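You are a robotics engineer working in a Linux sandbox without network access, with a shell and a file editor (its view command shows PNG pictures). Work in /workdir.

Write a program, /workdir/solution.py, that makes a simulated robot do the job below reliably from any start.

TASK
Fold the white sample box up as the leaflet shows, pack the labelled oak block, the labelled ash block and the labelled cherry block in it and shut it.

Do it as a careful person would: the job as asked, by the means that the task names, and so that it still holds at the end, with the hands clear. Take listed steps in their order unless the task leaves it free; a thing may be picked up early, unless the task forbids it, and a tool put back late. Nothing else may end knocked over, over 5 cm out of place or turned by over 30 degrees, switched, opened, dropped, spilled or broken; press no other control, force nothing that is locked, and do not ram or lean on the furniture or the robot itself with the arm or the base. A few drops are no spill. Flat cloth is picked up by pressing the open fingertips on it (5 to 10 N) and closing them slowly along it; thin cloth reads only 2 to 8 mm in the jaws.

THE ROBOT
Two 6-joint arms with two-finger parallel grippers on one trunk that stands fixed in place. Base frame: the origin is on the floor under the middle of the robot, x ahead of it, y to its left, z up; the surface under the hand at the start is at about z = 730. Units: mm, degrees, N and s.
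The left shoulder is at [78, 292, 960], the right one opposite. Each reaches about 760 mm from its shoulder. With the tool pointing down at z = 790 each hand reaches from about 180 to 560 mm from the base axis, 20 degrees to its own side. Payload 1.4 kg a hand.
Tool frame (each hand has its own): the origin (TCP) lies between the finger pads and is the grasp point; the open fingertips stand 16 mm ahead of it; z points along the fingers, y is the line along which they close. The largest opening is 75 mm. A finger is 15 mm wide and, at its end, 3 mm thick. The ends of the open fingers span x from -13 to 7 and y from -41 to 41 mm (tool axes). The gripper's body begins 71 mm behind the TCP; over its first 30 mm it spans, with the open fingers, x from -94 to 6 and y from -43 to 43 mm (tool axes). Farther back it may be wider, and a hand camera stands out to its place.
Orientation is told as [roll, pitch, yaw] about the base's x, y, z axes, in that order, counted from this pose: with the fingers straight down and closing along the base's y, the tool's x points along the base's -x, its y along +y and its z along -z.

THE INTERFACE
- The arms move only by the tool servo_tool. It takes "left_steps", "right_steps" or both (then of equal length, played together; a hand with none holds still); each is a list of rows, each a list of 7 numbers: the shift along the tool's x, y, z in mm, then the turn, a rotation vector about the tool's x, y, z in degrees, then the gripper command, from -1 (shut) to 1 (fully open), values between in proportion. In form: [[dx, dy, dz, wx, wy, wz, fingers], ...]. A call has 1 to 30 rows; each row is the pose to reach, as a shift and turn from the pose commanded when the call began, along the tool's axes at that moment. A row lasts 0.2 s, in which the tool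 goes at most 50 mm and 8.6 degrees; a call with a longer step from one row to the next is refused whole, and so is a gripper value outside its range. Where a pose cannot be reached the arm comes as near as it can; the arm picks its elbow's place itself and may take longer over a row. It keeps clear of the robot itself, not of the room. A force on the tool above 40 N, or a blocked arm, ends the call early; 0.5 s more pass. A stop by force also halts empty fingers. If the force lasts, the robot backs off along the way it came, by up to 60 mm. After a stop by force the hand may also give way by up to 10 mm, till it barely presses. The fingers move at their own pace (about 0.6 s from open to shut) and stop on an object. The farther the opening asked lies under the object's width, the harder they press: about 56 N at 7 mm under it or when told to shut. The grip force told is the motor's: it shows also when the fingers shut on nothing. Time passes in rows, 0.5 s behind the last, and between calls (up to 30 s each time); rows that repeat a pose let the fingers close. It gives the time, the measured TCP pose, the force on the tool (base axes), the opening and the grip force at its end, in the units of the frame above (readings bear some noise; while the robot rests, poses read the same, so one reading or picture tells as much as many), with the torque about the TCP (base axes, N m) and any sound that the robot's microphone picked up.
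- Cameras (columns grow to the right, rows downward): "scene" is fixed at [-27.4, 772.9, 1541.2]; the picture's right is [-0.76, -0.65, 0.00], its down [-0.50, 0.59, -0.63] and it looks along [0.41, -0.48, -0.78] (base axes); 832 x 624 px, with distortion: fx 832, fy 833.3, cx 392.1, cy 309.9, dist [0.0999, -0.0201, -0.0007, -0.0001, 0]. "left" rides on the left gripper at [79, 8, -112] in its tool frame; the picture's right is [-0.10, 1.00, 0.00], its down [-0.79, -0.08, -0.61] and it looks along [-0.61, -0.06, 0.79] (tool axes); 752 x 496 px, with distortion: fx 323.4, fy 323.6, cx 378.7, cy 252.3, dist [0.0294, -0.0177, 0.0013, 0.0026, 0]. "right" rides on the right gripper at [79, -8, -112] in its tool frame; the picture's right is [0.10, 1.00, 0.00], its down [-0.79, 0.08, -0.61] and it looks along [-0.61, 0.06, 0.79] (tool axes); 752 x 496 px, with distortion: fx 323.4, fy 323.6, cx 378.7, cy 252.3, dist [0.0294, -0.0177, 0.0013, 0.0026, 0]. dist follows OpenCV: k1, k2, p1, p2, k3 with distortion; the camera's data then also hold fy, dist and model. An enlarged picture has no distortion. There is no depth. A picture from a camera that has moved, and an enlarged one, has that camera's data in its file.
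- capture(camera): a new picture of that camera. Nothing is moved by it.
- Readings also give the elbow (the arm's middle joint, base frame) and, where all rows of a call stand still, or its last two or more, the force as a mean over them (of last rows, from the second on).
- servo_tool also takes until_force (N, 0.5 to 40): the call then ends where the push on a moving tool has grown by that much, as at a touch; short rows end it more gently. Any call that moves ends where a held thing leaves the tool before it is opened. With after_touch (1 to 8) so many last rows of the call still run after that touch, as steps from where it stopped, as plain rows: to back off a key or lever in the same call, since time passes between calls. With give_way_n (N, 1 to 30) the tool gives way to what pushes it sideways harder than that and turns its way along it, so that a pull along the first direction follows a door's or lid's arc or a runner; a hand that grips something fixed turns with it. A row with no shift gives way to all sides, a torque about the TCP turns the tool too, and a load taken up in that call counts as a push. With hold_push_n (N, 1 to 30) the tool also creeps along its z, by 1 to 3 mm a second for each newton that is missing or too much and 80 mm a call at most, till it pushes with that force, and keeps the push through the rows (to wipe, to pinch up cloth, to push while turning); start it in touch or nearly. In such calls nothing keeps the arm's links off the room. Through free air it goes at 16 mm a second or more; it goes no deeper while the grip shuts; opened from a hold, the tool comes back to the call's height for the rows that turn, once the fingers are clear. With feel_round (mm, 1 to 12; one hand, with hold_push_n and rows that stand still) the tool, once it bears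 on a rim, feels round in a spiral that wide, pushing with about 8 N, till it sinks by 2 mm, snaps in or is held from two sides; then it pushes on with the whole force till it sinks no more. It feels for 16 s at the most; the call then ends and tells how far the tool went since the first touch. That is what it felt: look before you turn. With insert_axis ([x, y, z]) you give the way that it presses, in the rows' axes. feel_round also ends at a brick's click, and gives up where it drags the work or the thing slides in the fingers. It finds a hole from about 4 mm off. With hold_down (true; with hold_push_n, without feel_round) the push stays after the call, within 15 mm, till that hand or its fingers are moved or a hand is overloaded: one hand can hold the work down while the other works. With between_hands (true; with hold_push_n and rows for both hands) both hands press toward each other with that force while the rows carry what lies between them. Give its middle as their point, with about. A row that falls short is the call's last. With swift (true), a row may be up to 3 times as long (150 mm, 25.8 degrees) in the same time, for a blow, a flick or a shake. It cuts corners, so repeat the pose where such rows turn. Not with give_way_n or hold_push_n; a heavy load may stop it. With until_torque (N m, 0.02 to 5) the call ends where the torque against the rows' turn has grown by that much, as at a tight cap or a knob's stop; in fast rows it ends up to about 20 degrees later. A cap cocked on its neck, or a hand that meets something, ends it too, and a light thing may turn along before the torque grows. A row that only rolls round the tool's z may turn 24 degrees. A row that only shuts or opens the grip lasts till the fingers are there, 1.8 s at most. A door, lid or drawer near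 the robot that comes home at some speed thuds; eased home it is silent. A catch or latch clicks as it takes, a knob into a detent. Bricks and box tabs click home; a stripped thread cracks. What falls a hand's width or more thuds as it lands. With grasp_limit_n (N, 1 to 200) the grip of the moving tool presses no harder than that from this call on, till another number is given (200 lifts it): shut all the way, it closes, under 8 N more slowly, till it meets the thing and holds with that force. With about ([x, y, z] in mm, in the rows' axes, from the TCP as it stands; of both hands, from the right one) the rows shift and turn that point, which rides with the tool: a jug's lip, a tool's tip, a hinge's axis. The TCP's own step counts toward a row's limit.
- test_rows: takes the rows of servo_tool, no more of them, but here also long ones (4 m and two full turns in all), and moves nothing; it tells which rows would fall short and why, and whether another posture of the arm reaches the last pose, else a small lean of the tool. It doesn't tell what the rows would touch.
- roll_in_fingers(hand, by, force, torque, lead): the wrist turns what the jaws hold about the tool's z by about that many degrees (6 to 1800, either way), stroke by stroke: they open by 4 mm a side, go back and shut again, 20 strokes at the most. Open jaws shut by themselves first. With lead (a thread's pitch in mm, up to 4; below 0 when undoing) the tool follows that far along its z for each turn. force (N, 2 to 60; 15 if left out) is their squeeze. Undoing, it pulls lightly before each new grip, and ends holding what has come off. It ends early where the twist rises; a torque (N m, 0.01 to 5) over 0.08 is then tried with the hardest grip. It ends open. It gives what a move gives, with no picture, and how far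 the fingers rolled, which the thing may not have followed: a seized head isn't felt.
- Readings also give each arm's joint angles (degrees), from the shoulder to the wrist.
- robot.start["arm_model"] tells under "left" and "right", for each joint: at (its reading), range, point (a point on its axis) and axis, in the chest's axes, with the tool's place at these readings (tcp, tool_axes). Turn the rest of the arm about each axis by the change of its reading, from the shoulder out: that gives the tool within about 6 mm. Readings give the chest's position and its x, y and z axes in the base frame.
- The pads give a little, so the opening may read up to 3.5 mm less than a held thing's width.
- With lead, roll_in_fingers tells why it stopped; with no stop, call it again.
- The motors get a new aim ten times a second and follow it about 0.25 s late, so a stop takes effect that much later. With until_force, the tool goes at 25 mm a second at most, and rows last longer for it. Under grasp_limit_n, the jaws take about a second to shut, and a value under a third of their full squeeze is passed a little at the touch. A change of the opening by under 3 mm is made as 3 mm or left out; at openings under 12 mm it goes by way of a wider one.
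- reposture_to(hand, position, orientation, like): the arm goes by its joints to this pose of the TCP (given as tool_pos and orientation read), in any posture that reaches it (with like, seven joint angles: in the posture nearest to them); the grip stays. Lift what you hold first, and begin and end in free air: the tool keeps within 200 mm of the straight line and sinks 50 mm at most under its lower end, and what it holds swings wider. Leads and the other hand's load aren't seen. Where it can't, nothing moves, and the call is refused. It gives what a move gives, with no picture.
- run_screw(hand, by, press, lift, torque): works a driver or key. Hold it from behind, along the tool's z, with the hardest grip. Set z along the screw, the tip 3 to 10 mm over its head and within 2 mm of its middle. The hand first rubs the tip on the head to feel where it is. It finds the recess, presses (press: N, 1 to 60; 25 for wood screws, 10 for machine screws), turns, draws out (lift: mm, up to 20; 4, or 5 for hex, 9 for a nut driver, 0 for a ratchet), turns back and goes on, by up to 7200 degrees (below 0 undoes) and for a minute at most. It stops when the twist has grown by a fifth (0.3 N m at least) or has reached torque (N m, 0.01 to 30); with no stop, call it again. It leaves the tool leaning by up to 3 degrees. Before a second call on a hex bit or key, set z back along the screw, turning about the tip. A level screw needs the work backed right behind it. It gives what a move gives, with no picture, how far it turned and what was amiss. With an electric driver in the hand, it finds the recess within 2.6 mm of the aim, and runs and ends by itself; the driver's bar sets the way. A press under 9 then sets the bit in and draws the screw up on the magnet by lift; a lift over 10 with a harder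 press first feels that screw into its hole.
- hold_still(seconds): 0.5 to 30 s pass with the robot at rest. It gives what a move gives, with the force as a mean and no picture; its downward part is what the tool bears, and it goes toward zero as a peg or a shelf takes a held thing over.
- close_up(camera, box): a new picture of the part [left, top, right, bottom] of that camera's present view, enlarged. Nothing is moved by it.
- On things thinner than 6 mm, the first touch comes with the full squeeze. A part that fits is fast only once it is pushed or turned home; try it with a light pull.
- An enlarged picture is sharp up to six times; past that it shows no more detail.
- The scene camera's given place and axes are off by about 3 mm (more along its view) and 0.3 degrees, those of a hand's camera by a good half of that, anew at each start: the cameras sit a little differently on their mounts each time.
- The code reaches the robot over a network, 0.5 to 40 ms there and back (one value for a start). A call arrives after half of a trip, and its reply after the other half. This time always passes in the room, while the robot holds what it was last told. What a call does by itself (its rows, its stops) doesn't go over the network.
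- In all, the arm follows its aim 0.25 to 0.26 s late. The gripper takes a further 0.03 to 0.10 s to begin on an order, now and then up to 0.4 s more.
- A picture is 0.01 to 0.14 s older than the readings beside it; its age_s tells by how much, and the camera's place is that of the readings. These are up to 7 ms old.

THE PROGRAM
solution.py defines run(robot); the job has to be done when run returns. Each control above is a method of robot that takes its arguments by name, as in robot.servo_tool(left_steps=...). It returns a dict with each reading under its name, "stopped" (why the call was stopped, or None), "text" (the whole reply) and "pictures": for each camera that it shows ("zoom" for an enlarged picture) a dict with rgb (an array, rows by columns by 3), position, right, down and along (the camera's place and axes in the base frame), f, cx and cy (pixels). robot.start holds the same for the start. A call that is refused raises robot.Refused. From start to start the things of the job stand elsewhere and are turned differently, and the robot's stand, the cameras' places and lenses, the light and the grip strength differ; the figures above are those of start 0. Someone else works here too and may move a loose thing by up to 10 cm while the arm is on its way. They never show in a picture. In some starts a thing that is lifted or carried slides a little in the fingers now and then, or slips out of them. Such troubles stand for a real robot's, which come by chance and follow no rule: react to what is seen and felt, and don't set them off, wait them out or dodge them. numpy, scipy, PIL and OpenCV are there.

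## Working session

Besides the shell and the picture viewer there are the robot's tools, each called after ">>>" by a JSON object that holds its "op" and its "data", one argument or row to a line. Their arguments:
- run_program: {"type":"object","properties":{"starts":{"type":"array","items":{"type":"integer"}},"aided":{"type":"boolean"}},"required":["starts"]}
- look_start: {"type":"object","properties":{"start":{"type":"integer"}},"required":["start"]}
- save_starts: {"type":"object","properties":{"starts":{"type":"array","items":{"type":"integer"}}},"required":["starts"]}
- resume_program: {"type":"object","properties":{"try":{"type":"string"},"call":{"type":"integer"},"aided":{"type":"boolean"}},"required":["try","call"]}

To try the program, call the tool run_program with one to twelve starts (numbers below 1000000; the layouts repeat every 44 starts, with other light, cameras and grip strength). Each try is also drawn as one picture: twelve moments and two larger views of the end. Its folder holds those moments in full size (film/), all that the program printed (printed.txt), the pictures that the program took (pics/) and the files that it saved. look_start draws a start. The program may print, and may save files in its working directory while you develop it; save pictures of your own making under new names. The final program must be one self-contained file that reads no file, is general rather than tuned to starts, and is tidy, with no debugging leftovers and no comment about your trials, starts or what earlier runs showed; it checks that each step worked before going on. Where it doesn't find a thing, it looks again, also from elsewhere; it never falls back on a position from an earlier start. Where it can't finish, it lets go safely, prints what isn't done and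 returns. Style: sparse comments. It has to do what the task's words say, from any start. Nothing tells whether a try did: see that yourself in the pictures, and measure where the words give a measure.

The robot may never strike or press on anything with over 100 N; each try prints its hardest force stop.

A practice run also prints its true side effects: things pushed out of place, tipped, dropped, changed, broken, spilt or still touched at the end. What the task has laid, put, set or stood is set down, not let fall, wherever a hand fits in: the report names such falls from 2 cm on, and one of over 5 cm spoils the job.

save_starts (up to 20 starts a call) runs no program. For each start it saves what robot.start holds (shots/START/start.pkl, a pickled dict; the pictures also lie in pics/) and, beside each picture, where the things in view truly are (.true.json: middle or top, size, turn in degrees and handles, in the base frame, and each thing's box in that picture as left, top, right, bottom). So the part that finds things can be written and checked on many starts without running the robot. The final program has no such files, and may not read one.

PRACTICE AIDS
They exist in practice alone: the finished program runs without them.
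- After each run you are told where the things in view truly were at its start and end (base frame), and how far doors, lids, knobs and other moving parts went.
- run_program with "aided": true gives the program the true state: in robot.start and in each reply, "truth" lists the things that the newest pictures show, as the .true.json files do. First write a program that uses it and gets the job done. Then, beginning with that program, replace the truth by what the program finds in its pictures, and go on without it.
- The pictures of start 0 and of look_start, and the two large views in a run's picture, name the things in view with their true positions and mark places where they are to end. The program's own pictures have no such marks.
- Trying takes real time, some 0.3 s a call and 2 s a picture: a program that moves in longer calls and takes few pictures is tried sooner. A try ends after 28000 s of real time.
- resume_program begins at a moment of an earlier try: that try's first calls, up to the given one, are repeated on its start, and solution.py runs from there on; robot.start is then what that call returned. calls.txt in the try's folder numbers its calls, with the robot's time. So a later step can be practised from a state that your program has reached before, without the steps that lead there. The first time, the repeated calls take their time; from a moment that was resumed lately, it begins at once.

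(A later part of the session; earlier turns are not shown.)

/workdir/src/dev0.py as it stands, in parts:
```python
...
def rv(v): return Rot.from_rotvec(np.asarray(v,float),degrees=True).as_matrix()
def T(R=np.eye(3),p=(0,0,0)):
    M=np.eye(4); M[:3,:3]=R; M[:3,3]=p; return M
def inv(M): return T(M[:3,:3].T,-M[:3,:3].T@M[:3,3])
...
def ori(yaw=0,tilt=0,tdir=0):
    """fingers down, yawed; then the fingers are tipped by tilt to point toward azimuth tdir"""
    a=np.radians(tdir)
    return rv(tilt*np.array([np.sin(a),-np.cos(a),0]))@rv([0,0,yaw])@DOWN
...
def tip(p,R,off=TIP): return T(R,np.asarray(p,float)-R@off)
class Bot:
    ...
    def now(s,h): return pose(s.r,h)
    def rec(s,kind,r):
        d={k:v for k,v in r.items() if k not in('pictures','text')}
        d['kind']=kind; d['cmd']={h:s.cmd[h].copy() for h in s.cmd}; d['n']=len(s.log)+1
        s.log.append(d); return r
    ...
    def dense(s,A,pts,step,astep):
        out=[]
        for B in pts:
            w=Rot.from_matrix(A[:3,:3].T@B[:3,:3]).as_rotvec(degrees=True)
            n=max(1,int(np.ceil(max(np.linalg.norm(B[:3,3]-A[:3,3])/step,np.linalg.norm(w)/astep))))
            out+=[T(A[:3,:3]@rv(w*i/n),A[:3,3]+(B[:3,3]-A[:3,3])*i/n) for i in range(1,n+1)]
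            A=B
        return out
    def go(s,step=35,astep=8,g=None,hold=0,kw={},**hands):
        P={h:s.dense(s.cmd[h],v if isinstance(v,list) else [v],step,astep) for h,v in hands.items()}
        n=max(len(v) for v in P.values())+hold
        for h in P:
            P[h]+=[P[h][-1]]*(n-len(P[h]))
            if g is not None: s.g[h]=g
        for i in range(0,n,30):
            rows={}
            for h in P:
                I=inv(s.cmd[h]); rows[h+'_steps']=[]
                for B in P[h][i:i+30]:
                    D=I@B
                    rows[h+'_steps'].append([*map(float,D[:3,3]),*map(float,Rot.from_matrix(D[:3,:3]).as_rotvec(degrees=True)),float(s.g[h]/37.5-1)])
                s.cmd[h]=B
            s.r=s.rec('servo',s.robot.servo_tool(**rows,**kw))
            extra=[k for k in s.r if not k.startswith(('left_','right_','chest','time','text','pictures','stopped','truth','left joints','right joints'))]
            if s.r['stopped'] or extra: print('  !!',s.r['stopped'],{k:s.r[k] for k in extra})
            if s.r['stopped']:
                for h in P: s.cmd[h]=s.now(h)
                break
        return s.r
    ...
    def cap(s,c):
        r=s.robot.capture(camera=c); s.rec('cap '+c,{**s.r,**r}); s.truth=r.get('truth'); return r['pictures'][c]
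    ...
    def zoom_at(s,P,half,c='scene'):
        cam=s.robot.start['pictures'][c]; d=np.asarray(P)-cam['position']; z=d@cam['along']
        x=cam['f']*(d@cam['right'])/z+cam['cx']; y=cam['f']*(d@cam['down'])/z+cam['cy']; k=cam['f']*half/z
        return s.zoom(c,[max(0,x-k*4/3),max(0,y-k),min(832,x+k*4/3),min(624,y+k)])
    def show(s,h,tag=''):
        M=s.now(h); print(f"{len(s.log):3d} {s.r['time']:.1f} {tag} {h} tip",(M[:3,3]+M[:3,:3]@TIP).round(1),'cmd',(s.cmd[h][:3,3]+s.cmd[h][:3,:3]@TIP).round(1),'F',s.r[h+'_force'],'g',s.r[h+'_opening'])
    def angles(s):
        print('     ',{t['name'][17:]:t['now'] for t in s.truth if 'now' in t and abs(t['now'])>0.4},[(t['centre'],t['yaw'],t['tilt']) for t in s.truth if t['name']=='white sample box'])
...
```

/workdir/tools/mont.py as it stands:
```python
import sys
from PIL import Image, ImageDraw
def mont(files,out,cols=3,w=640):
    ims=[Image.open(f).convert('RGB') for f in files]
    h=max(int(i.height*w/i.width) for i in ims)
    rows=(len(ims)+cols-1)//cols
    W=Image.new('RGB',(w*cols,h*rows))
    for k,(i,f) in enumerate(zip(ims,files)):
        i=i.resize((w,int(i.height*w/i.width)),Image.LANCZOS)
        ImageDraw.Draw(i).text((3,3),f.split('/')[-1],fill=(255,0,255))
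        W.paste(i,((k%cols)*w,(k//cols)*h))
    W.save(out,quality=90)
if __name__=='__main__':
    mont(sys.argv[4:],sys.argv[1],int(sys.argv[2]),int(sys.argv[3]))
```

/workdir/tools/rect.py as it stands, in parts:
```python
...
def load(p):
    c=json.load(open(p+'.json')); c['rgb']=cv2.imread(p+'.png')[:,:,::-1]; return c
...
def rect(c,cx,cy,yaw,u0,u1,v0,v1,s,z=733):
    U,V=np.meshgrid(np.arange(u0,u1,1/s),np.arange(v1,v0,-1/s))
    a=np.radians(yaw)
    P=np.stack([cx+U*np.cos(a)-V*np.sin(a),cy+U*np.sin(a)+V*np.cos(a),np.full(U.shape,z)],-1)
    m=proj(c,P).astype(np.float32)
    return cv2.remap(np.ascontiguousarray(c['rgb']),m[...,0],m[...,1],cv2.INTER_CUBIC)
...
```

```bash
cd /workdir
cat >> src/dev0.py <<'E'
IDX=[0,1,3,4,5,6]
class Kin:
    def __init__(s,m):
        s.a=np.array(m['axis'])[IDX]; s.a/=np.linalg.norm(s.a,axis=1)[:,None]; s.p=np.array(m['point'])[IDX]+[0,0,960]; s.at=np.array(m['at'])[IDX]
        U,_,V=np.linalg.svd(np.array(m['tool_axes']).T); s.M=T(U@V,np.array(m['tcp'])+[0,0,960]); s.lim=np.array(m['range'])[IDX]
    def fk(s,q,jac=False):
        M=np.eye(4);A=[];P=[]
        for a,p,R in zip(s.a,s.p,rv(s.a*(q-s.at)[:,None])):
            A.append(M[:3,:3]@a);P.append(M[:3,:3]@p+M[:3,3]);M=M@T(R,p-R@p)
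        M=M@s.M
        if not jac: return M
        A=np.array(A); return M,np.r_[np.cross(A,M[:3,3]-np.array(P)).T*np.pi/180,A.T]
    def ik(s,G,q):
        for _ in range(30):
            M,J=s.fk(q,True); e=np.r_[G[:3,3]-M[:3,3],Rot.from_matrix(G[:3,:3]@M[:3,:3].T).as_rotvec(degrees=True)]
            if np.abs(e).max()<0.01: break
            d=np.linalg.solve(J.T@J+1e-4*np.eye(6),J.T@e); q=q+d*min(1,15/np.abs(d).max())
        return q
E
cat > exp/e2.py <<'E'
def main(b):
    K={h:Kin(b.robot.start['arm_model'][h]) for h in ('left','right')}
    rng=np.random.default_rng(1)
    b.go(left=tip((380,330,850),ori(0)),right=tip((330,20,860),ori(40,25,50)),g=0)
    q={h:K[h].ik(b.cmd[h],np.array(b.r[h+'_joint angles'])[IDX]) for h in K}
    q0={h:q[h].copy() for h in K}
    for i in range(44):
        amp=[5,2,0.6,0.6][i%4]; n=[1,6,3][i%3]
        for h in K: q[h]=q0[h]+rng.uniform(-1,1,6)*4 if i%4==0 else q[h]+rng.uniform(-1,1,6)*amp
        b.go(step=35 if n==1 else 4,hold=0,**{h:K[h].fk(q[h]) for h in K})
        if i%4==0: b.r=b.rec('hold',b.robot.hold_still(seconds=1))
    b.go(right=tip((330,-100,900),ori(40,25,50)))
    for R in (ori(0),):
        p=np.array([350,250,760.]); b.go(left=tip(p,R)); p[2]=733; b.go(left=tip(p,R),step=5)
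        for z in (728,720,712,705):
            p[2]=z; b.go(left=tip(p,R),step=5,hold=2); b.show('left')
        for d in ([1,0,0],[0,1,0]):
            for k in (5,10,15,20,30,15,0,-10,-20,-30,0):
                b.go(left=tip(p+np.array(d)*k,R),step=5,hold=2); b.show('left')
        p[2]=800; b.go(left=tip(p,R),step=10)
E
cat src/dev0.py exp/e2.py > solution.py
```

```text
(no output)
```

>>> {"op": "run_program", "data": {
  "starts": [0]
}}

```text
start 0: the program ran to its end; ended at 117 s after 86 calls; force stops 0; side effects: none; picture: runs/007_start0/film.png
truly, at the start (base frame, mm): white sample box middle [336.0, 246.0, 731.0], turned -7.0 degrees; labelled oak block middle [517.0, -143.0, 751.0], turned 71.0 degrees; white sample box inside top [336.0, 248.0, 733.0], turned -7.0 degrees; labelled ash block middle [441.0, -117.0, 751.0], turned 71.0 degrees; labelled cherry block middle [366.0, -90.0, 751.0], turned 71.0 degrees; order board middle [441.0, -117.0, 736.0], turned 71.0 degrees; white sample box inner wall middle [317.0, 82.0, 731.0], turned to 0.0 degrees (shut 90.0, open 0.0); white sample box front wall middle [324.0, 136.0, 731.0], turned to -0.0 degrees (shut 90.0, open 0.0); white sample box wall top middle [320.0, 109.0, 731.0], turned to -0.0 degrees (shut 90.0, open 0.0); white sample box left front ear middle [204.0, 148.0, 731.0], turned to -0.0 degrees (shut 90.0, open 0.0); white sample box left side middle [216.0, 260.0, 731.0], turned to 0.0 degrees (shut 90.0, open 0.0); white sample box right front ear middle [443.0, 121.0, 731.0], turned to -0.0 degrees (shut 90.0, open 0.0); white sample box right side middle [456.0, 232.0, 731.0], turned to 0.0 degrees (shut 90.0, open 0.0); white sample box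 back wall middle [349.0, 356.0, 731.0], turned to -0.0 degrees (shut 90.0, open 0.0); white sample box left back ear middle [229.0, 369.0, 731.0], turned to 0.0 degrees (shut 90.0, open 0.0); white sample box right back ear middle [469.0, 342.0, 731.0], turned to 0.0 degrees (shut 90.0, open 0.0)
truly, at the end (base frame, mm): white sample box middle [336.0, 246.0, 732.0], turned -7.0 degrees; labelled oak block middle [517.0, -143.0, 751.0], turned 71.0 degrees; white sample box inside top [336.0, 248.0, 733.0], turned -7.0 degrees; labelled ash block middle [441.0, -117.0, 751.0], turned 71.0 degrees; labelled cherry block middle [366.0, -90.0, 751.0], turned 71.0 degrees; white sample box back wall middle [349.0, 356.0, 732.0], turned to 0.0 degrees (shut 90.0, open 0.0); white sample box right side middle [456.0, 232.0, 732.0], turned to 0.0 degrees (shut 90.0, open 0.0); white sample box front wall middle [324.0, 136.0, 731.0], turned to -0.0 degrees (shut 90.0, open 0.0); white sample box left side middle [216.0, 260.0, 732.0], turned to 0.0 degrees (shut 90.0, open 0.0); white sample box wall top middle [320.0, 109.0, 731.0], turned to -0.0 degrees (shut 90.0, open 0.0); white sample box right back ear middle [469.0, 342.0, 732.0], turned to 0.0 degrees (shut 90.0, open 0.0); white sample box right front ear middle [443.0, 121.0, 732.0], turned to -0.0 degrees (shut 90.0, open 0.0); white sample box left back ear middle [229.0, 369.0, 732.0], turned to 0.0 degrees (shut 90.0, open 0.0); white sample box inner wall middle [317.0, 82.0, 731.0], turned to 0.0 degrees (shut 90.0, open 0.0); white sample box left front ear middle [204.0, 148.0, 732.0], turned to -0.0 degrees (shut 90.0, open 0.0); order board middle [441.0, -117.0, 736.0], turned 71.0 degrees
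truly, parts that move: white sample box inner wall turns from 90 (shut) to 0 (open) degrees: 0 at the start, 0 to 0 on the way, 0 at the end; white sample box front wall turns from 90 (shut) to 0 (open) degrees: -0 at the start, -0 to -0 on the way, -0 at the end; white sample box wall top turns from 90 (shut) to 0 (open) degrees: -0 at the start, -0 to -0 on the way, -0 at the end; white sample box left front ear turns from 90 (shut) to 0 (open) degrees: -0 at the start, -0 to -0 on the way, -0 at the end; white sample box left side turns from 90 (shut) to 0 (open) degrees: 0 at the start, 0 to 0 on the way, 0 at the end; white sample box right front ear turns from 90 (shut) to 0 (open) degrees: -0 at the start, -0 to -0 on the way, -0 at the end; white sample box right side turns from 90 (shut) to 0 (open) degrees: 0 at the start, 0 to 0 on the way, 0 at the end; white sample box back wall turns from 90 (shut) to 0 (open) degrees: -0 at the start, -0 to -0 on the way, 0 at the end
 60 80.7  left tip [351.9 248.6 731.9] cmd [350. 250. 728.] F [-0.1, -0.6, 1.9] g 0.0
 61 82.0  left tip [352.  248.8 731.5] cmd [350. 250. 720.] F [-0.5, 1.5, 7.9] g 0.0
 62 83.3  left tip [351.9 248.7 731.2] cmd [350. 250. 712.] F [-3.4, 1.2, 14.2] g 0.0
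 63 84.6  left tip [351.9 248.9 730.8] cmd [350. 250. 705.] F [-3.9, 1.4, 19.5] g 0.0
 64 85.7  left tip [352.1 249.  730.8] cmd [355. 250. 705.] F [-2.9, 0.9, 19.6] g 0.0
 65 86.8  left tip [352.3 249.  730.6] cmd [360. 250. 705.] F [-3.3, 0.8, 18.0] g 0.0
 66 88.0  left tip [352.6 249.5 730.7] cmd [365. 250. 705.] F [-4.8, 0.7, 18.1] g 0.0
 67 89.1  left tip [352.7 250.  730.9] cmd [370. 250. 705.] F [-5.1, 0.5, 17.6] g 0.0
 68 90.4  left tip [353.1 250.1 731. ] cmd [380. 250. 705.] F [-7.0, 0.2, 17.6] g 0.0
 69 91.9  left tip [352.9 249.8 731. ] cmd [365. 250. 705.] F [2.6, -1.0, 17.5] g 0.0
 70 93.4  left tip [352.3 248.8 730.8] cmd [350. 250. 705.] F [2.4, 0.2, 19.9] g 0.0
 71 94.7  left tip [351.8 248.4 730.8] cmd [340. 250. 705.] F [2.7, 0.3, 19.5] g 0.0
 72 96.0  left tip [351.3 248.3 730.8] cmd [330. 250. 705.] F [3.1, 2.2, 20.5] g 0.0
 73 97.4  left tip [349.6 248.5 730.4] cmd [320. 250. 705.] F [4.1, 1.7, 21.8] g 0.0
 74 99.5  left tip [352.1 249.  730.5] cmd [350. 250. 705.] F [-3.1, 0.3, 19.5] g 0.0
 75 100.6  left tip [352.4 250.  730.6] cmd [350. 255. 705.] F [-2.9, -1.3, 19.2] g 0.0
 76 101.7  left tip [352.3 251.  730.8] cmd [350. 260. 705.] F [-1.1, -2.4, 17.6] g 0.0
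 77 102.8  left tip [352.4 251.2 730.7] cmd [350. 265. 705.] F [-1.8, -4.2, 17.6] g 0.0
 78 104.0  left tip [352.5 251.5 730.7] cmd [350. 270. 705.] F [0.5, -3.9, 17.1] g 0.0
 79 105.3  left tip [352.6 252.7 730.6] cmd [350. 280. 705.] F [0.8, -5.4, 17.6] g 0.0
 80 106.8  left tip [352.1 249.8 730.7] cmd [350. 265. 705.] F [-1.5, 0.3, 19.3] g 0.0
 81 108.3  left tip [352.2 248.7 730.9] cmd [350. 250. 705.] F [-3.2, 2.7, 19.8] g 0.0
 82 109.6  left tip [352.  247.4 730.6] cmd [350. 240. 705.] F [-3.2, 4.1, 18.5] g 0.0
 83 111.0  left tip [351.7 246.5 730.9] cmd [350. 230. 705.] F [-3.6, 5.4, 19.8] g 0.0
 84 112.3  left tip [351.7 245.9 730.9] cmd [350. 220. 705.] F [-1.8, 6.9, 19.3] g 0.0
 85 114.4  left tip [352.4 249.5 730.7] cmd [350. 250. 705.] F [2.0, -1.8, 18.9] g 0.0
```

```bash
cd /workdir; cat > tools/id1.py <<'E'
import sys,pickle
exec(open('src/dev0.py').read())
np.set_printoptions(suppress=True,linewidth=170,precision=2)
st=pickle.load(open('shots/0/start.pkl','rb')); L=pickle.load(open(sys.argv[1]+'/log.pkl','rb'))
import cv2
W=np.full((2*240*2,6*300,3),255,np.uint8)
for hi,h in enumerate(('left','right')):
    K=Kin(st['arm_model'][h]); Q=[];C=[];TA=[];F=[];JJ=[]
    for r in L:
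        q=np.array(r[h+'_joint angles'])[IDX]; Q.append(q); C.append(K.ik(r['cmd'][h],q)); M,J=K.fk(q,True); J=J.copy(); J[:3]*=180/np.pi/1000
        f=r.get(h+'_mean force',r[h+'_force']); TA.append(J.T@np.r_[f,r[h+'_ft_torque']]); F.append(f)
    Q,C,TA=map(np.array,(Q,C,TA)); D=C-Q
    n=56
    for j in range(6):
        for row,(X,Y,sx,sy) in enumerate(((np.diff(Q[:n,j]),D[1:n,j],40,80),(D[:n,j],TA[:n,j],100,40))):
            ox,oy=j*300+150,(hi*2+row)*240+120
            cv2.line(W,(ox-140,oy),(ox+140,oy),(200,200,200));cv2.line(W,(ox,oy-110),(ox,oy+110),(200,200,200))
            for t in(-1,-.5,.5,1): cv2.line(W,(ox-6,int(oy-t*sy)),(ox+6,int(oy-t*sy)),(0,0,255))
            for x,y in zip(X,Y): cv2.circle(W,(int(ox+np.clip(x*sx,-140,140)),int(oy-y*sy)),2,(0,0,0),-1)
    print(h,'hold drift',np.array([Q[i]-Q[i-1] for i,r in enumerate(L) if r['kind']=='hold'])[:5])
    if h=='left':
        for i in range(n+1,len(L)): print(D[i],TA[i],np.array(F[i]))
cv2.imwrite('view/a.png',W)
E
python3 tools/id1.py $(ls -d runs/* | tail -1)
```

```text
left hold drift [[ 0.   0.  -0.1  0.   0.   0. ]
 [ 0.   0.   0.   0.   0.   0. ]
 [ 0.   0.   0.   0.   0.   0. ]
 [ 0.   0.   0.   0.   0.   0. ]
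 [ 0.   0.   0.   0.   0.   0. ]]
[0.02 0.44 0.04 0.11 0.5  0.42] [-0.08 -0.62 -0.72 -0.16  0.03 -0.09] [1.5 0.3 1.7]
[ 0.02  0.84  0.17 -0.31  0.5   0.42] [-0.   -0.44  0.03  0.34 -0.04 -0.04] [-0.5  0.2  2.4]
[ 0.02  0.78 -0.01 -0.17  0.5   0.42] [-0.21 -0.84 -0.47  0.14  0.03 -0.04] [0.56 0.65 3.12]
[ 0.02  2.05  0.13 -1.58  0.5   0.42] [-0.27 -2.4  -0.84  0.59  0.02 -0.08] [-0.51  1.15  9.38]
[ 0.02  3.35  0.22 -3.07  0.5   0.42] [-0.11 -3.47 -0.61  1.26 -0.09 -0.07] [-2.91  0.98 14.67]
[ 0.02  4.4   0.45 -4.55  0.5   0.42] [-0.13 -4.45 -0.38  1.97 -0.03 -0.06] [-4.85  1.35 19.74]
[-0.    4.26  0.35 -5.31  0.5   0.29] [ 0.04 -4.53 -0.56  1.87 -0.15 -0.02] [-4.42  0.64 19.46]
[-0.12  4.13  0.23 -6.07  0.5   0.17] [-0.   -4.27 -0.27  1.96 -0.1  -0.01] [-4.95  0.8  18.64]
[-0.14  4.11  0.   -6.61  0.5   0.06] [ 0.07 -3.99 -0.05  2.01 -0.1  -0.05] [-5.24  0.73 17.7 ]
[-0.16  3.9  -0.04 -7.36  0.5  -0.06] [ 0.16 -3.9   0.21  2.22 -0.18  0.02] [-5.81  0.33 17.77]
[-0.37  3.6  -0.38 -8.82  0.5  -0.28] [ 0.2  -3.41  0.8   2.55 -0.15  0.05] [-6.73  0.25 16.81]
[-0.04  3.11  1.5  -8.31  0.5   0.06] [ 0.01 -5.51 -3.1   0.51 -0.12  0.04] [ 2.57 -0.52 18.05]
[ 0.12  3.6   1.75 -6.05  0.5   0.42] [-0.15 -5.95 -3.77  0.1  -0.09 -0.  ] [ 3.58 -0.07 19.05]
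[ 0.28  3.9   2.01 -4.61  0.5   0.68] [-0.34 -6.13 -3.94  0.05 -0.   -0.04] [ 3.7   0.6  20.01]
[ 0.55  4.02  2.42 -3.35  0.5   0.85] [-0.7  -6.39 -4.22 -0.15  0.16 -0.12] [ 3.92  1.92 20.77]
[ 0.65  4.18  2.68 -2.16  0.3   1.04] [-0.86 -6.67 -4.56 -0.33  0.29 -0.17] [ 4.37  2.49 21.77]
[ 0.02  4.1   0.95 -5.05  0.3   0.32] [-0.02 -4.65 -0.72  1.86 -0.08 -0.  ] [-4.    0.68 20.03]
[-0.52  4.01  1.15 -5.25  0.4  -0.42] [ 0.53 -4.55 -1.19  1.45 -0.35  0.12] [-2.73 -1.51 18.53]
[-0.66  3.92  1.32 -5.25  1.4  -0.67] [ 0.71 -4.55 -1.71  1.1  -0.52  0.19] [-1.08 -2.45 17.61]
[-0.81  3.85  1.38 -5.23  2.7  -0.71] [ 1.08 -4.76 -2.16  0.85 -0.8   0.24] [-0.08 -3.78 17.59]
[-1.06  3.78  1.52 -5.2   3.6  -1.06] [ 1.27 -4.76 -2.35  0.64 -0.93  0.27] [ 0.33 -4.45 16.94]
[-1.47  3.68  1.53 -5.11  5.8  -1.67] [ 1.69 -4.79 -2.49  0.52 -1.31  0.38] [ 0.66 -6.   16.73]
[-0.01  3.85  1.28 -5.03  4.7   0.09] [-0.02 -5.25 -1.87  1.12 -0.45 -0.06] [-1.61  0.64 19.81]
[ 0.52  4.    1.15 -5.25  1.2   0.62] [-0.62 -4.8  -0.89  1.72  0.09 -0.09] [-3.59  2.7  20.  ]
[ 0.79  3.82  1.39 -5.91 -0.8   0.99] [-1.08 -4.64 -0.82  1.75  0.47 -0.22] [-3.1   4.34 19.48]
[ 1.24  4.07  0.95 -5.72 -2.8   1.54] [-1.36 -4.55 -0.68  1.83  0.74 -0.28] [-3.18  5.27 19.4 ]
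[ 1.48  4.07  0.72 -5.89 -5.1   2.07] [-1.97 -4.4  -0.61  1.83  1.18 -0.41] [-2.56  7.29 18.86]
[-0.48  3.8   1.55 -5.85 -0.7  -0.08] [ 0.25 -5.56 -3.36  0.3  -0.1   0.09] [ 2.77 -1.49 18.46]
[-0.28 -0.51 -0.74  0.44 -0.7   0.02] [ 0.43  0.87  0.55 -0.19 -0.17  0.09] [-0.5 -1.5 -3.4]
right hold drift [[ 0.   0.   0.   0.  -0.1  0. ]
 [ 0.   0.   0.   0.   0.1  0. ]
 [ 0.   0.   0.   0.  -0.1 -0.1]
 [ 0.1  0.  -0.1  0.  -0.1  0. ]
 [ 0.   0.   0.   0.   0.   0. ]]
```

View /workdir/view/a.png

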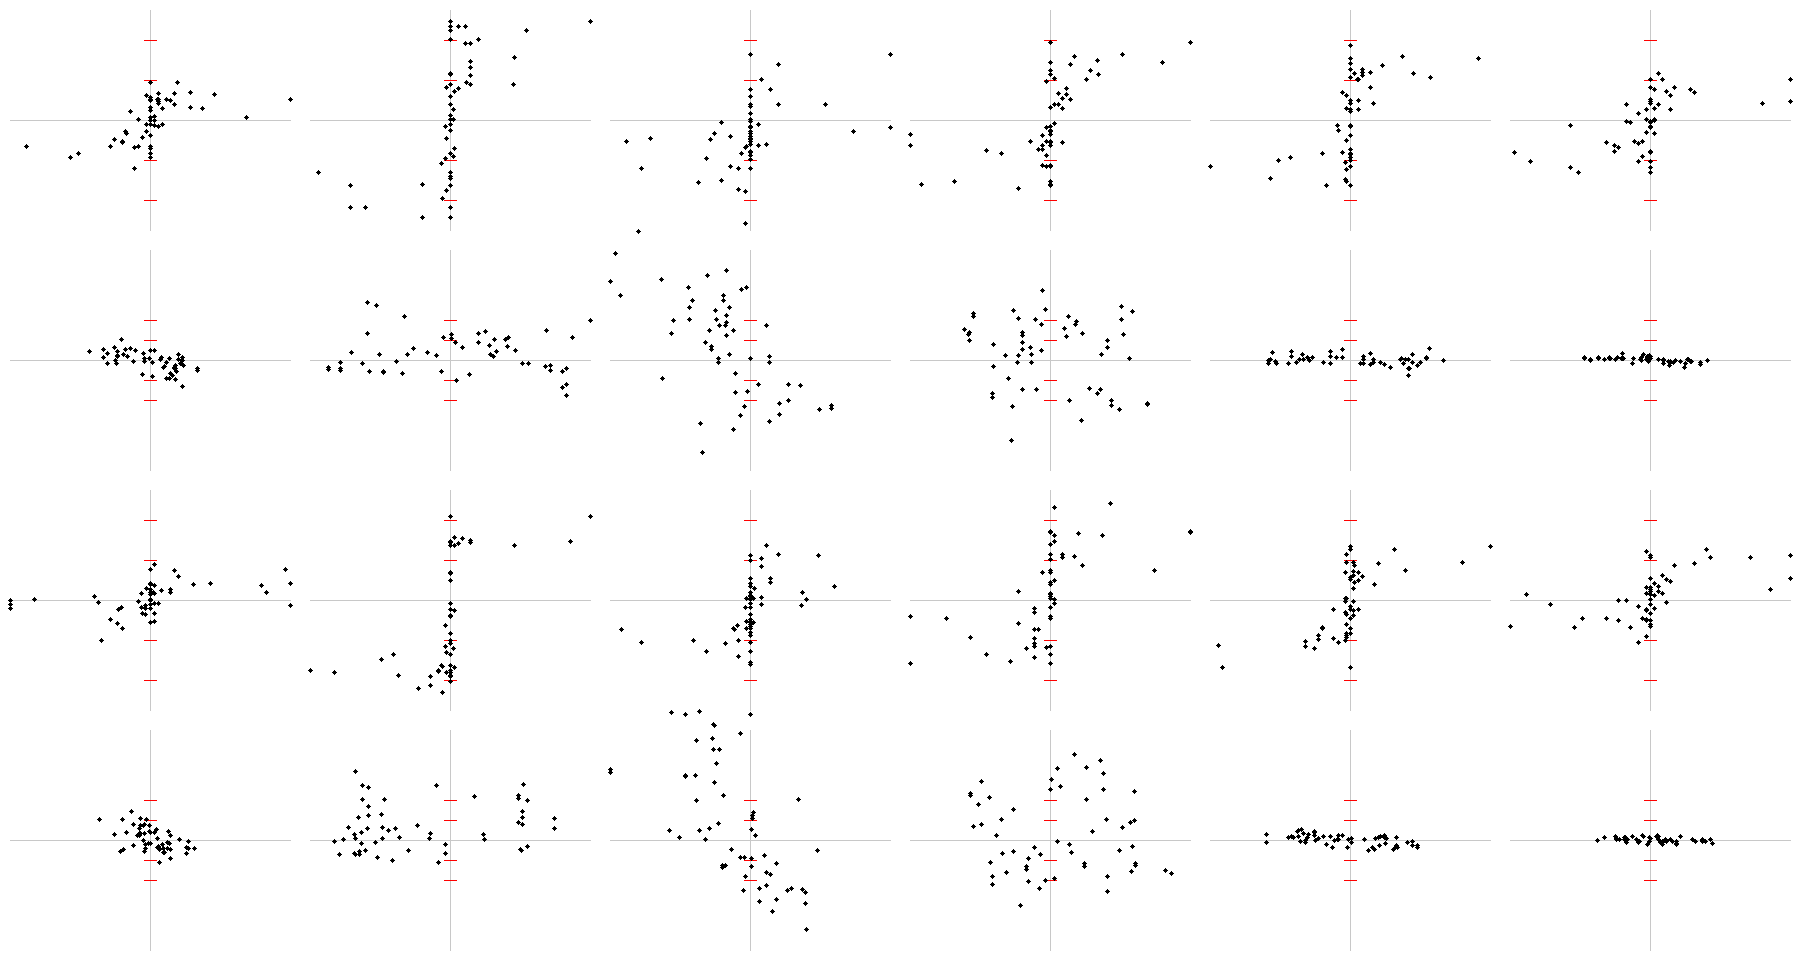

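```bash
cd /workdir
cat > src/dev1.py <<'E'
np.set_printoptions(suppress=True,linewidth=170,precision=1)
KP=np.radians([80,80,80,10,10,10.]); BAND=np.array([.27,.85,.4,.6,.55,.38])
OFF={'left':np.array([0.36,-0.28,0.77,-1.22,0.29,0.64]),'right':np.array([-1.17,1.29,-0.38,1.31,-1.01,2.7])}
TOE=np.array([7,0,16.]); MID=np.array([1.5,0,16.])
class Arm:
    def __init__(s,b,h):
        s.b=b; s.h=h; s.K=Kin(b.robot.start['arm_model'][h]); s.off=OFF[h]; s.qt=s.q(); s.F=np.zeros(3); s.dir=np.zeros(6); s.goal=s.true(); s.pt=MID
    def q(s): return np.array(s.b.r[s.h+'_joint angles'])[IDX]
    def true(s): return s.K.fk(s.q()+s.off)
    def at(s,pt=None): M=s.true(); return M[:3,3]+M[:3,:3]@(s.pt if pt is None else pt)
    def jac(s,q):
        M,J=s.K.fk(q,True); return J[:3]*180/np.pi/1000+np.cross(J[3:].T,M[:3,:3]@s.pt/1000).T
    def push(s):
        q=s.q(); d=s.K.ik(s.b.cmd[s.h],q)-q; W=1/(KP*BAND)
        return np.linalg.lstsq(s.jac(q).T*W[:,None],d/BAND,rcond=None)[0]
    def plan(s,way,step,astep):
        out=[]
        for w in way:
            G,F=w if isinstance(w,tuple) else (w,np.zeros(3)); F=np.asarray(F,float)
            P=s.b.dense(s.goal@T(p=s.pt),[G@T(p=s.pt)],step,astep); n=max(len(P),int(np.ceil(np.linalg.norm(F-s.F)/2.5)))
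            if n>len(P): P=[P[min(len(P)-1,i*len(P)//n)] for i in range(n)]
            for i,M in enumerate(P):
                q=s.K.ik(M@T(p=-s.pt),s.qt+s.off)-s.off
                s.dir=np.clip(s.dir+(q-s.qt)/0.05,-1,1); s.qt=q
                f=s.F+(F-s.F)*(i+1)/n
                out.append(s.K.fk(q+BAND*s.dir+s.jac(q).T@f/KP))
            s.goal=G; s.F=F
        return out
    def move(s,*way,step=30,astep=6,g=None,hold=0,**kw):
        s.b.go(step=49,astep=8.5,g=g,hold=hold,kw=kw,**{s.h:s.plan(way,step,astep)})
    def show(s,tag=''):
        I=inv(s.b.B); p=I[:3,:3]@s.at()+I[:3,3]; gl=(I@s.goal@np.r_[s.pt,1])[:3]
        print(f"{len(s.b.log):3d} {tag} {s.h[0]} at",p,'err',p-gl,'push',I[:3,:3]@s.push(),'felt',-I[:3,:3]@s.b.r[s.h+'_force'],'g',s.b.r[s.h+'_opening'])
    def P(s,p,R,F=None):
        """pose with the working point at p, all in box axes"""
        M=s.b.B@tip(p,R,s.pt); return M if F is None else (M,s.b.B[:3,:3]@np.asarray(F,float))
def peek(b,p=(0,0,20),half=110):
    b.zoom_at((b.B@np.r_[p,1])[:3],half)
    if b.truth: b.angles()
E
cat > exp/e3.py <<'E'
def main(b):
    b.B=T(rv([0,0,-6.5]),[336.2,246,730]); L=Arm(b,'left'); R=Arm(b,'right')
    L.pt=TOE; Rl=ori(0); Rr=ori(0,40,90)
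    L.move(L.P((155,0,200),Rl),g=0)
    R.move(R.P((-20,-120,150),Rr),R.P((-20,-30,30),Rr),g=0); R.show()
    R.move(R.P((-20,-30,4),Rr),R.P((-20,-30,4),Rr,(0,0,-18)),step=8); R.show()
    L.move(L.P((153,0,20),Rl)); L.show()
    L.move(L.P((153,0,0),Rl),L.P((153,0,0),Rl,(0,0,-3)),step=6); L.show(); b.cap('left')
    L.move(L.P((143.5,0,0),Rl,(-2,0,-2)),step=3); L.show()
    L.move(L.P((143.5,0,0),Rl,(-5,0,-1))); L.show(); b.cap('left'); peek(b,(130,0,20),70)
    for th in (5,10,20,30,45,60):
        a=np.radians(th); e=np.array([np.cos(a),0,np.sin(a)]); t=np.array([-np.sin(a),0,np.cos(a)])
        L.move(L.P(np.array([96.5,0,0])+47*e-1.5*t*[1,0,0],Rl,-5*e*(1-th/100)+1.5*t),step=3); L.show(th); peek(b,(130,0,20),70)
    for u in (105,98,90,82):
        L.move(L.P((u,0,33),Rl,(-1.5,0,0)),step=4); L.show(); peek(b,(110,0,20),70)
    b.cap('left')
    L.move(L.P((150,0,35),Rl),step=10); L.show(); peek(b,(110,0,20),70)
    b.robot.hold_still(seconds=15); peek(b,(110,0,20),70); R.show()
E
cat src/dev0.py src/dev1.py exp/e3.py > solution.py
```

```text
(no output)
```

>>> {"op": "run_program", "data": {
  "starts": [0],
  "aided": true
}}

```text
start 0: the program ran to its end; ended at 44 s after 35 calls; force stops 0; side effects: sample box is still touched; picture: runs/008_start0/film.png
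truly, at the start (base frame, mm): white sample box middle [336.0, 246.0, 731.0], turned -7.0 degrees; labelled oak block middle [517.0, -143.0, 751.0], turned 71.0 degrees; white sample box inside top [336.0, 248.0, 733.0], turned -7.0 degrees; labelled ash block middle [441.0, -117.0, 751.0], turned 71.0 degrees; labelled cherry block middle [366.0, -90.0, 751.0], turned 71.0 degrees; order board middle [441.0, -117.0, 736.0], turned 71.0 degrees; white sample box inner wall middle [317.0, 82.0, 731.0], turned to 0.0 degrees (shut 90.0, open 0.0); white sample box front wall middle [324.0, 136.0, 731.0], turned to -0.0 degrees (shut 90.0, open 0.0); white sample box wall top middle [320.0, 109.0, 731.0], turned to -0.0 degrees (shut 90.0, open 0.0); white sample box left front ear middle [204.0, 148.0, 731.0], turned to -0.0 degrees (shut 90.0, open 0.0); white sample box left side middle [216.0, 260.0, 731.0], turned to 0.0 degrees (shut 90.0, open 0.0); white sample box right front ear middle [443.0, 121.0, 731.0], turned to -0.0 degrees (shut 90.0, open 0.0); white sample box right side middle [456.0, 232.0, 731.0], turned to 0.0 degrees (shut 90.0, open 0.0); white sample box back wall middle [349.0, 356.0, 731.0], turned to -0.0 degrees (shut 90.0, open 0.0); white sample box left back ear middle [229.0, 369.0, 731.0], turned to 0.0 degrees (shut 90.0, open 0.0); white sample box right back ear middle [469.0, 342.0, 731.0], turned to 0.0 degrees (shut 90.0, open 0.0)
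truly, at the end (base frame, mm): white sample box middle [334.0, 247.0, 731.0], turned -7.0 degrees; labelled oak block middle [517.0, -143.0, 751.0], turned 71.0 degrees; white sample box inside top [334.0, 249.0, 733.0], turned -7.0 degrees; labelled ash block middle [441.0, -117.0, 751.0], turned 71.0 degrees; labelled cherry block middle [366.0, -90.0, 751.0], turned 71.0 degrees; white sample box right side middle [454.0, 233.0, 731.0], turned to -0.0 degrees (shut 90.0, open 0.0); white sample box front wall middle [321.0, 137.0, 732.0], turned to 0.0 degrees (shut 90.0, open 0.0); white sample box wall top middle [318.0, 110.0, 732.0], turned to -0.0 degrees (shut 90.0, open 0.0); white sample box left side middle [214.0, 261.0, 732.0], turned to 0.0 degrees (shut 90.0, open 0.0); white sample box left front ear middle [201.0, 150.0, 732.0], turned to 0.0 degrees (shut 90.0, open 0.0); white sample box inner wall middle [315.0, 83.0, 732.0], turned to -0.0 degrees (shut 90.0, open 0.0); white sample box right front ear middle [440.0, 121.0, 732.0], turned to 0.0 degrees (shut 90.0, open 0.0); white sample box right back ear middle [467.0, 342.0, 732.0], turned to 0.0 degrees (shut 90.0, open 0.0); white sample box back wall middle [347.0, 357.0, 731.0], turned to -0.0 degrees (shut 90.0, open 0.0); white sample box left back ear middle [227.0, 371.0, 732.0], turned to 0.0 degrees (shut 90.0, open 0.0); box leaflet middle [661.0, 278.0, 863.0], turned -94.0 degrees
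truly, parts that move: white sample box inner wall turns from 90 (shut) to 0 (open) degrees: 0 at the start, 0 to 0 on the way, -0 at the end; white sample box front wall turns from 90 (shut) to 0 (open) degrees: -0 at the start, -0 to -0 on the way, 0 at the end; white sample box wall top turns from 90 (shut) to 0 (open) degrees: -0 at the start, -0 to -0 on the way, -0 at the end; white sample box left front ear turns from 90 (shut) to 0 (open) degrees: -0 at the start, -0 to -0 on the way, 0 at the end; white sample box left side turns from 90 (shut) to 0 (open) degrees: 0 at the start, 0 to 0 on the way, 0 at the end; white sample box right front ear turns from 90 (shut) to 0 (open) degrees: -0 at the start, -0 to -0 on the way, 0 at the end; white sample box right side turns from 90 (shut) to 0 (open) degrees: 0 at the start, 0 to 0 on the way, -0 at the end; white sample box back wall turns from 90 (shut) to 0 (open) degrees: -0 at the start, -0 to -0 on the way, -0 at the end
': 1}
  5  l at [131.   -6.5   0.7] err [-22.   -6.5   0.7] push [ 3.4  1.5 33. ] felt [ 7.9 -0.6 -3.7] g 0.0
  !! None {'stops so far': 1}
  7  l at [108.9  -6.4   1.9] err [-34.6  -6.4   1.9] push [ 4.7  1.2 33.3] felt [-6.3  0.4  2.8] g 0.0
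  !! None {'stops so far': 1}
  8  l at [85.4 -6.3  8.8] err [-58.1  -6.3   8.8] push [ 7.5  1.2 30.3] felt [ 4.2  0.2 -0.1] g 0.0
      {} [([334.0, 247.0, 732.0], -7.0, 0)]
  !! None {'stops so far': 1}
 11 5 l at [81.7 -5.8 13.9] err [-61.7  -5.8   9.8] push [ 9.   1.  33.2] felt [ 1.2 -0.8  1.4] g 0.0
      {} [([334.0, 247.0, 732.0], -7.0, 0)]
  !! None {'stops so far': 1}
 13 10 l at [82.8 -5.8 16.5] err [-60.2  -5.8   8.3] push [ 8.3  1.  31.8] felt [-7.1 -0.4  3. ] g 0.0
      {} [([334.0, 247.0, 732.0], -7.0, 0)]
  !! None {'stops so far': 1}
 15 20 l at [81.9 -5.8 22.6] err [-59.2  -5.8   6.6] push [ 7.9  1.  29.8] felt [-9.6 -0.3  4.6] g 0.0
      {} [([334.0, 247.0, 732.0], -7.0, 0)]
  !! None {'stops so far': 1}
 17 30 l at [82.  -7.4 30.5] err [-55.9  -7.4   7. ] push [ 7.6  1.2 29.7] felt [-7.2  0.1  1.8] g 0.0
      {} [([334.0, 247.0, 732.0], -7.0, 0)]
  !! None {'stops so far': 1}
 19 45 l at [81.  -7.3 38.1] err [-49.8  -7.3   4.9] push [ 7.1  1.2 31.3] felt [-7.2  0.3  2.1] g 0.0
      {} [([334.0, 247.0, 732.0], -7.0, 0)]
  !! None {'stops so far': 1}
 21 60 l at [80.6 -7.9 44.6] err [-40.7  -7.9   3.9] push [ 5.9  1.3 30. ] felt [-5.2  0.   1.3] g 0.0
      {} [([334.0, 247.0, 732.0], -7.0, 0)]
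  !! None {'stops so far': 1}
 23  l at [70.5 -9.2 38.5] err [-34.5  -9.2   5.5] push [ 5.1  1.4 27.3] felt [-4.9 -0.1  0.7] g 0.0
      {} [([334.0, 247.0, 732.0], -7.0, 0)]
  !! None {'stops so far': 1}
 25  l at [63.9 -8.7 39.1] err [-34.1  -8.7   6.1] push [ 5.   1.4 26.1] felt [-5.4 -0.6  2.2] g 0.0
      {} [([334.0, 247.0, 732.0], -7.0, 0)]
  !! None {'stops so far': 1}
 27  l at [56.  -8.7 39.7] err [-34.   -8.7   6.7] push [ 4.9  1.4 25.8] felt [-4.9 -0.8  1.1] g 0.0
      {} [([334.0, 247.0, 732.0], -7.0, 0)]
  !! None {'stops so far': 1}
 29  l at [48.3 -8.8 39.1] err [-33.7  -8.8   6.1] push [ 4.9  1.4 25.4] felt [-5.1 -0.1  2.3] g 0.0
      {} [([334.0, 247.0, 732.0], -7.0, 0)]
  !! None {'stops so far': 1}
 32  l at [129.3  -7.4  43.5] err [-20.7  -7.4   8.5] push [ 3.5  1.9 32.4] felt [10.   0.3 -1.1] g 0.0
      {} [([334.0, 247.0, 732.0], -7.0, 0)]
      {} [([334.0, 247.0, 731.0], -7.0, 0)]
 34  r at [-25.4 -32.1   2.1] err [-5.4 -2.1 -1.9] push [0.  0.2 0.7] felt [-0.2  0.3 -0.5] g 0.0
```

```bash
cd /workdir; cat > tools/last.sh <<'E'
#!/bin/bash
# last.sh cols width [sed selection] : montage of the newest run's pictures
d=${RUN:-$(ls -d runs/* | tail -1)}; rm -f view/a.jpg
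python3 tools/mont.py view/a.jpg $1 $2 $(ls $d/pics/*.png | grep -v /000_ | sort -V | sed -n "${3:-p}")
E
chmod +x tools/last.sh; tools/last.sh 4 440; head -12 $(ls -d runs/* | tail -1)/printed.txt
```

```text
  !! None {'left hand out of reach, approached as far as the arm can': 'row 8 (row 8: joint 4 at its end (1 is at the shoulder); short by 26.0 mm and 1.0 degrees)'}
  2  r at [-23.9 -33.6  29.2] err [-3.9 -3.6 -0.8] push [ 0.3  1.3 -0.4] felt [ 3.7  8.4 -3.1] g 0.0
  !! stopped in row 12 (right hand): the arm was blocked; the commanded pose is now the measured one {'stops so far': 1}
  3  r at [-25.1 -28.8   5.6] err [-5.1  1.2  1.6] push [ 0.1 -0.   0. ] felt [-0.8 -2.2  0.1] g 0.0
  !! None {'stops so far': 1}
  4  l at [133.1  -7.4  29.1] err [-19.9  -7.4   9.1] push [ 3.2  1.7 32.7] felt [-3.3 -0.8 -0.9] g 0.0
  !! None {'stops so far': 1}
  5  l at [131.   -6.5   0.7] err [-22.   -6.5   0.7] push [ 3.4  1.5 33. ] felt [ 7.9 -0.6 -3.7] g 0.0
  !! None {'stops so far': 1}
  7  l at [108.9  -6.4   1.9] err [-34.6  -6.4   1.9] push [ 4.7  1.2 33.3] felt [-6.3  0.4  2.8] g 0.0
  !! None {'stops so far': 1}
  8  l at [85.4 -6.3  8.8] err [-58.1  -6.3   8.8] push [ 7.5  1.2 30.3] felt [ 4.2  0.2 -0.1] g 0.0
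```

View /workdir/view/a.jpg

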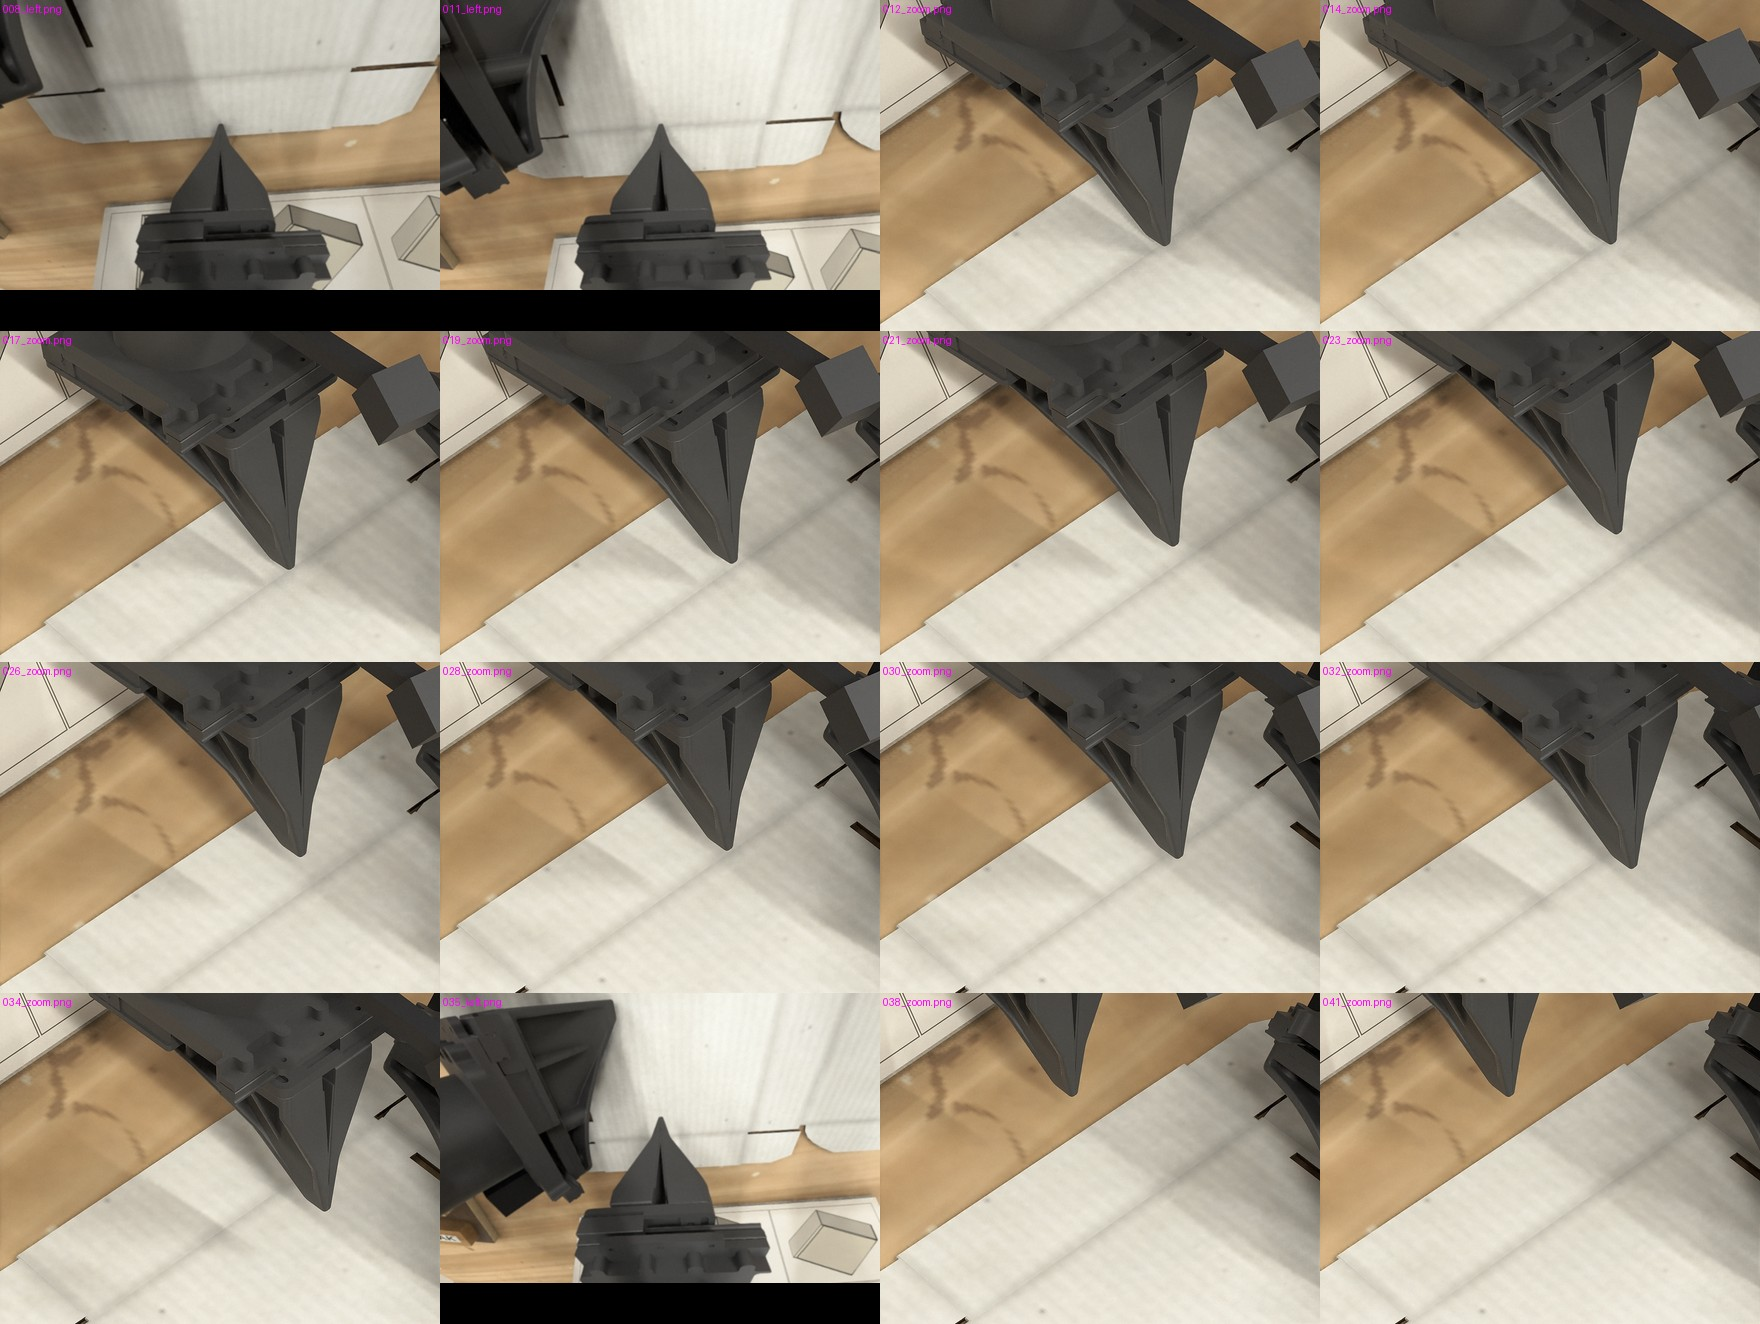

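```bash
cd /workdir; sed -i "s/'truth','left joints'/'truth','stops','left joints'/" src/dev0.py; cat > exp/e3.py <<'E'
def main(b):
    b.B=T(rv([0,0,-6.5]),[336.2,246,730]); L=Arm(b,'left'); R=Arm(b,'right')
    L.pt=TOE; Rl=ori(0); Rr=ori(0,40,90)
    L.move(L.P((135,0,100),Rl),g=0)
    R.move(R.P((-20,-120,150),Rr),R.P((-20,-30,30),Rr),g=0); R.show()
    R.move(R.P((-20,-30,4),Rr),step=8); R.show()
    for f in (4,8,11,14,17,20):
        R.move(R.P((-20,-30,4),Rr,(0,0,-f)),step=8); R.show(); print((b.cmd['right']-b.now('right'))[:3,3])
        if b.r['stopped']:
            R.move(R.P((-20,-30,4),Rr,(0,0,-f+4)),step=8); break
    L.move(L.P((153,0,20),Rl)); L.show()
    L.move(L.P((153,0,0),Rl),L.P((153,0,0),Rl,(0,0,-3)),step=6); L.show(); b.cap('left')
    L.move(L.P((143.5,0,0),Rl,(-2,0,-2)),step=3); L.show()
    L.move(L.P((143.5,0,0),Rl,(-4,0,-1))); L.show(); b.cap('left'); peek(b,(130,0,20),70)
    for th in (5,10,20,30,45,60):
        a=np.radians(th); e=np.array([np.cos(a),0,np.sin(a)]); t=np.array([-np.sin(a),0,np.cos(a)])
        L.move(L.P(np.array([96.5,0,0])+47*e-1.5*t*[1,0,0],Rl,-4*e*(1-th/100)+1.5*t),step=3); L.show(th); peek(b,(130,0,20),70)
    for u in (105,98,90,82):
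        L.move(L.P((u,0,33),Rl,(-1.5,0,0)),step=4); L.show(); peek(b,(110,0,20),70)
    b.cap('left')
    L.move(L.P((150,0,35),Rl),step=10); L.show(); peek(b,(110,0,20),70)
    b.robot.hold_still(seconds=15); peek(b,(110,0,20),70); R.show()
E
cat src/dev0.py src/dev1.py exp/e3.py > solution.py
```

```text
(no output)
```

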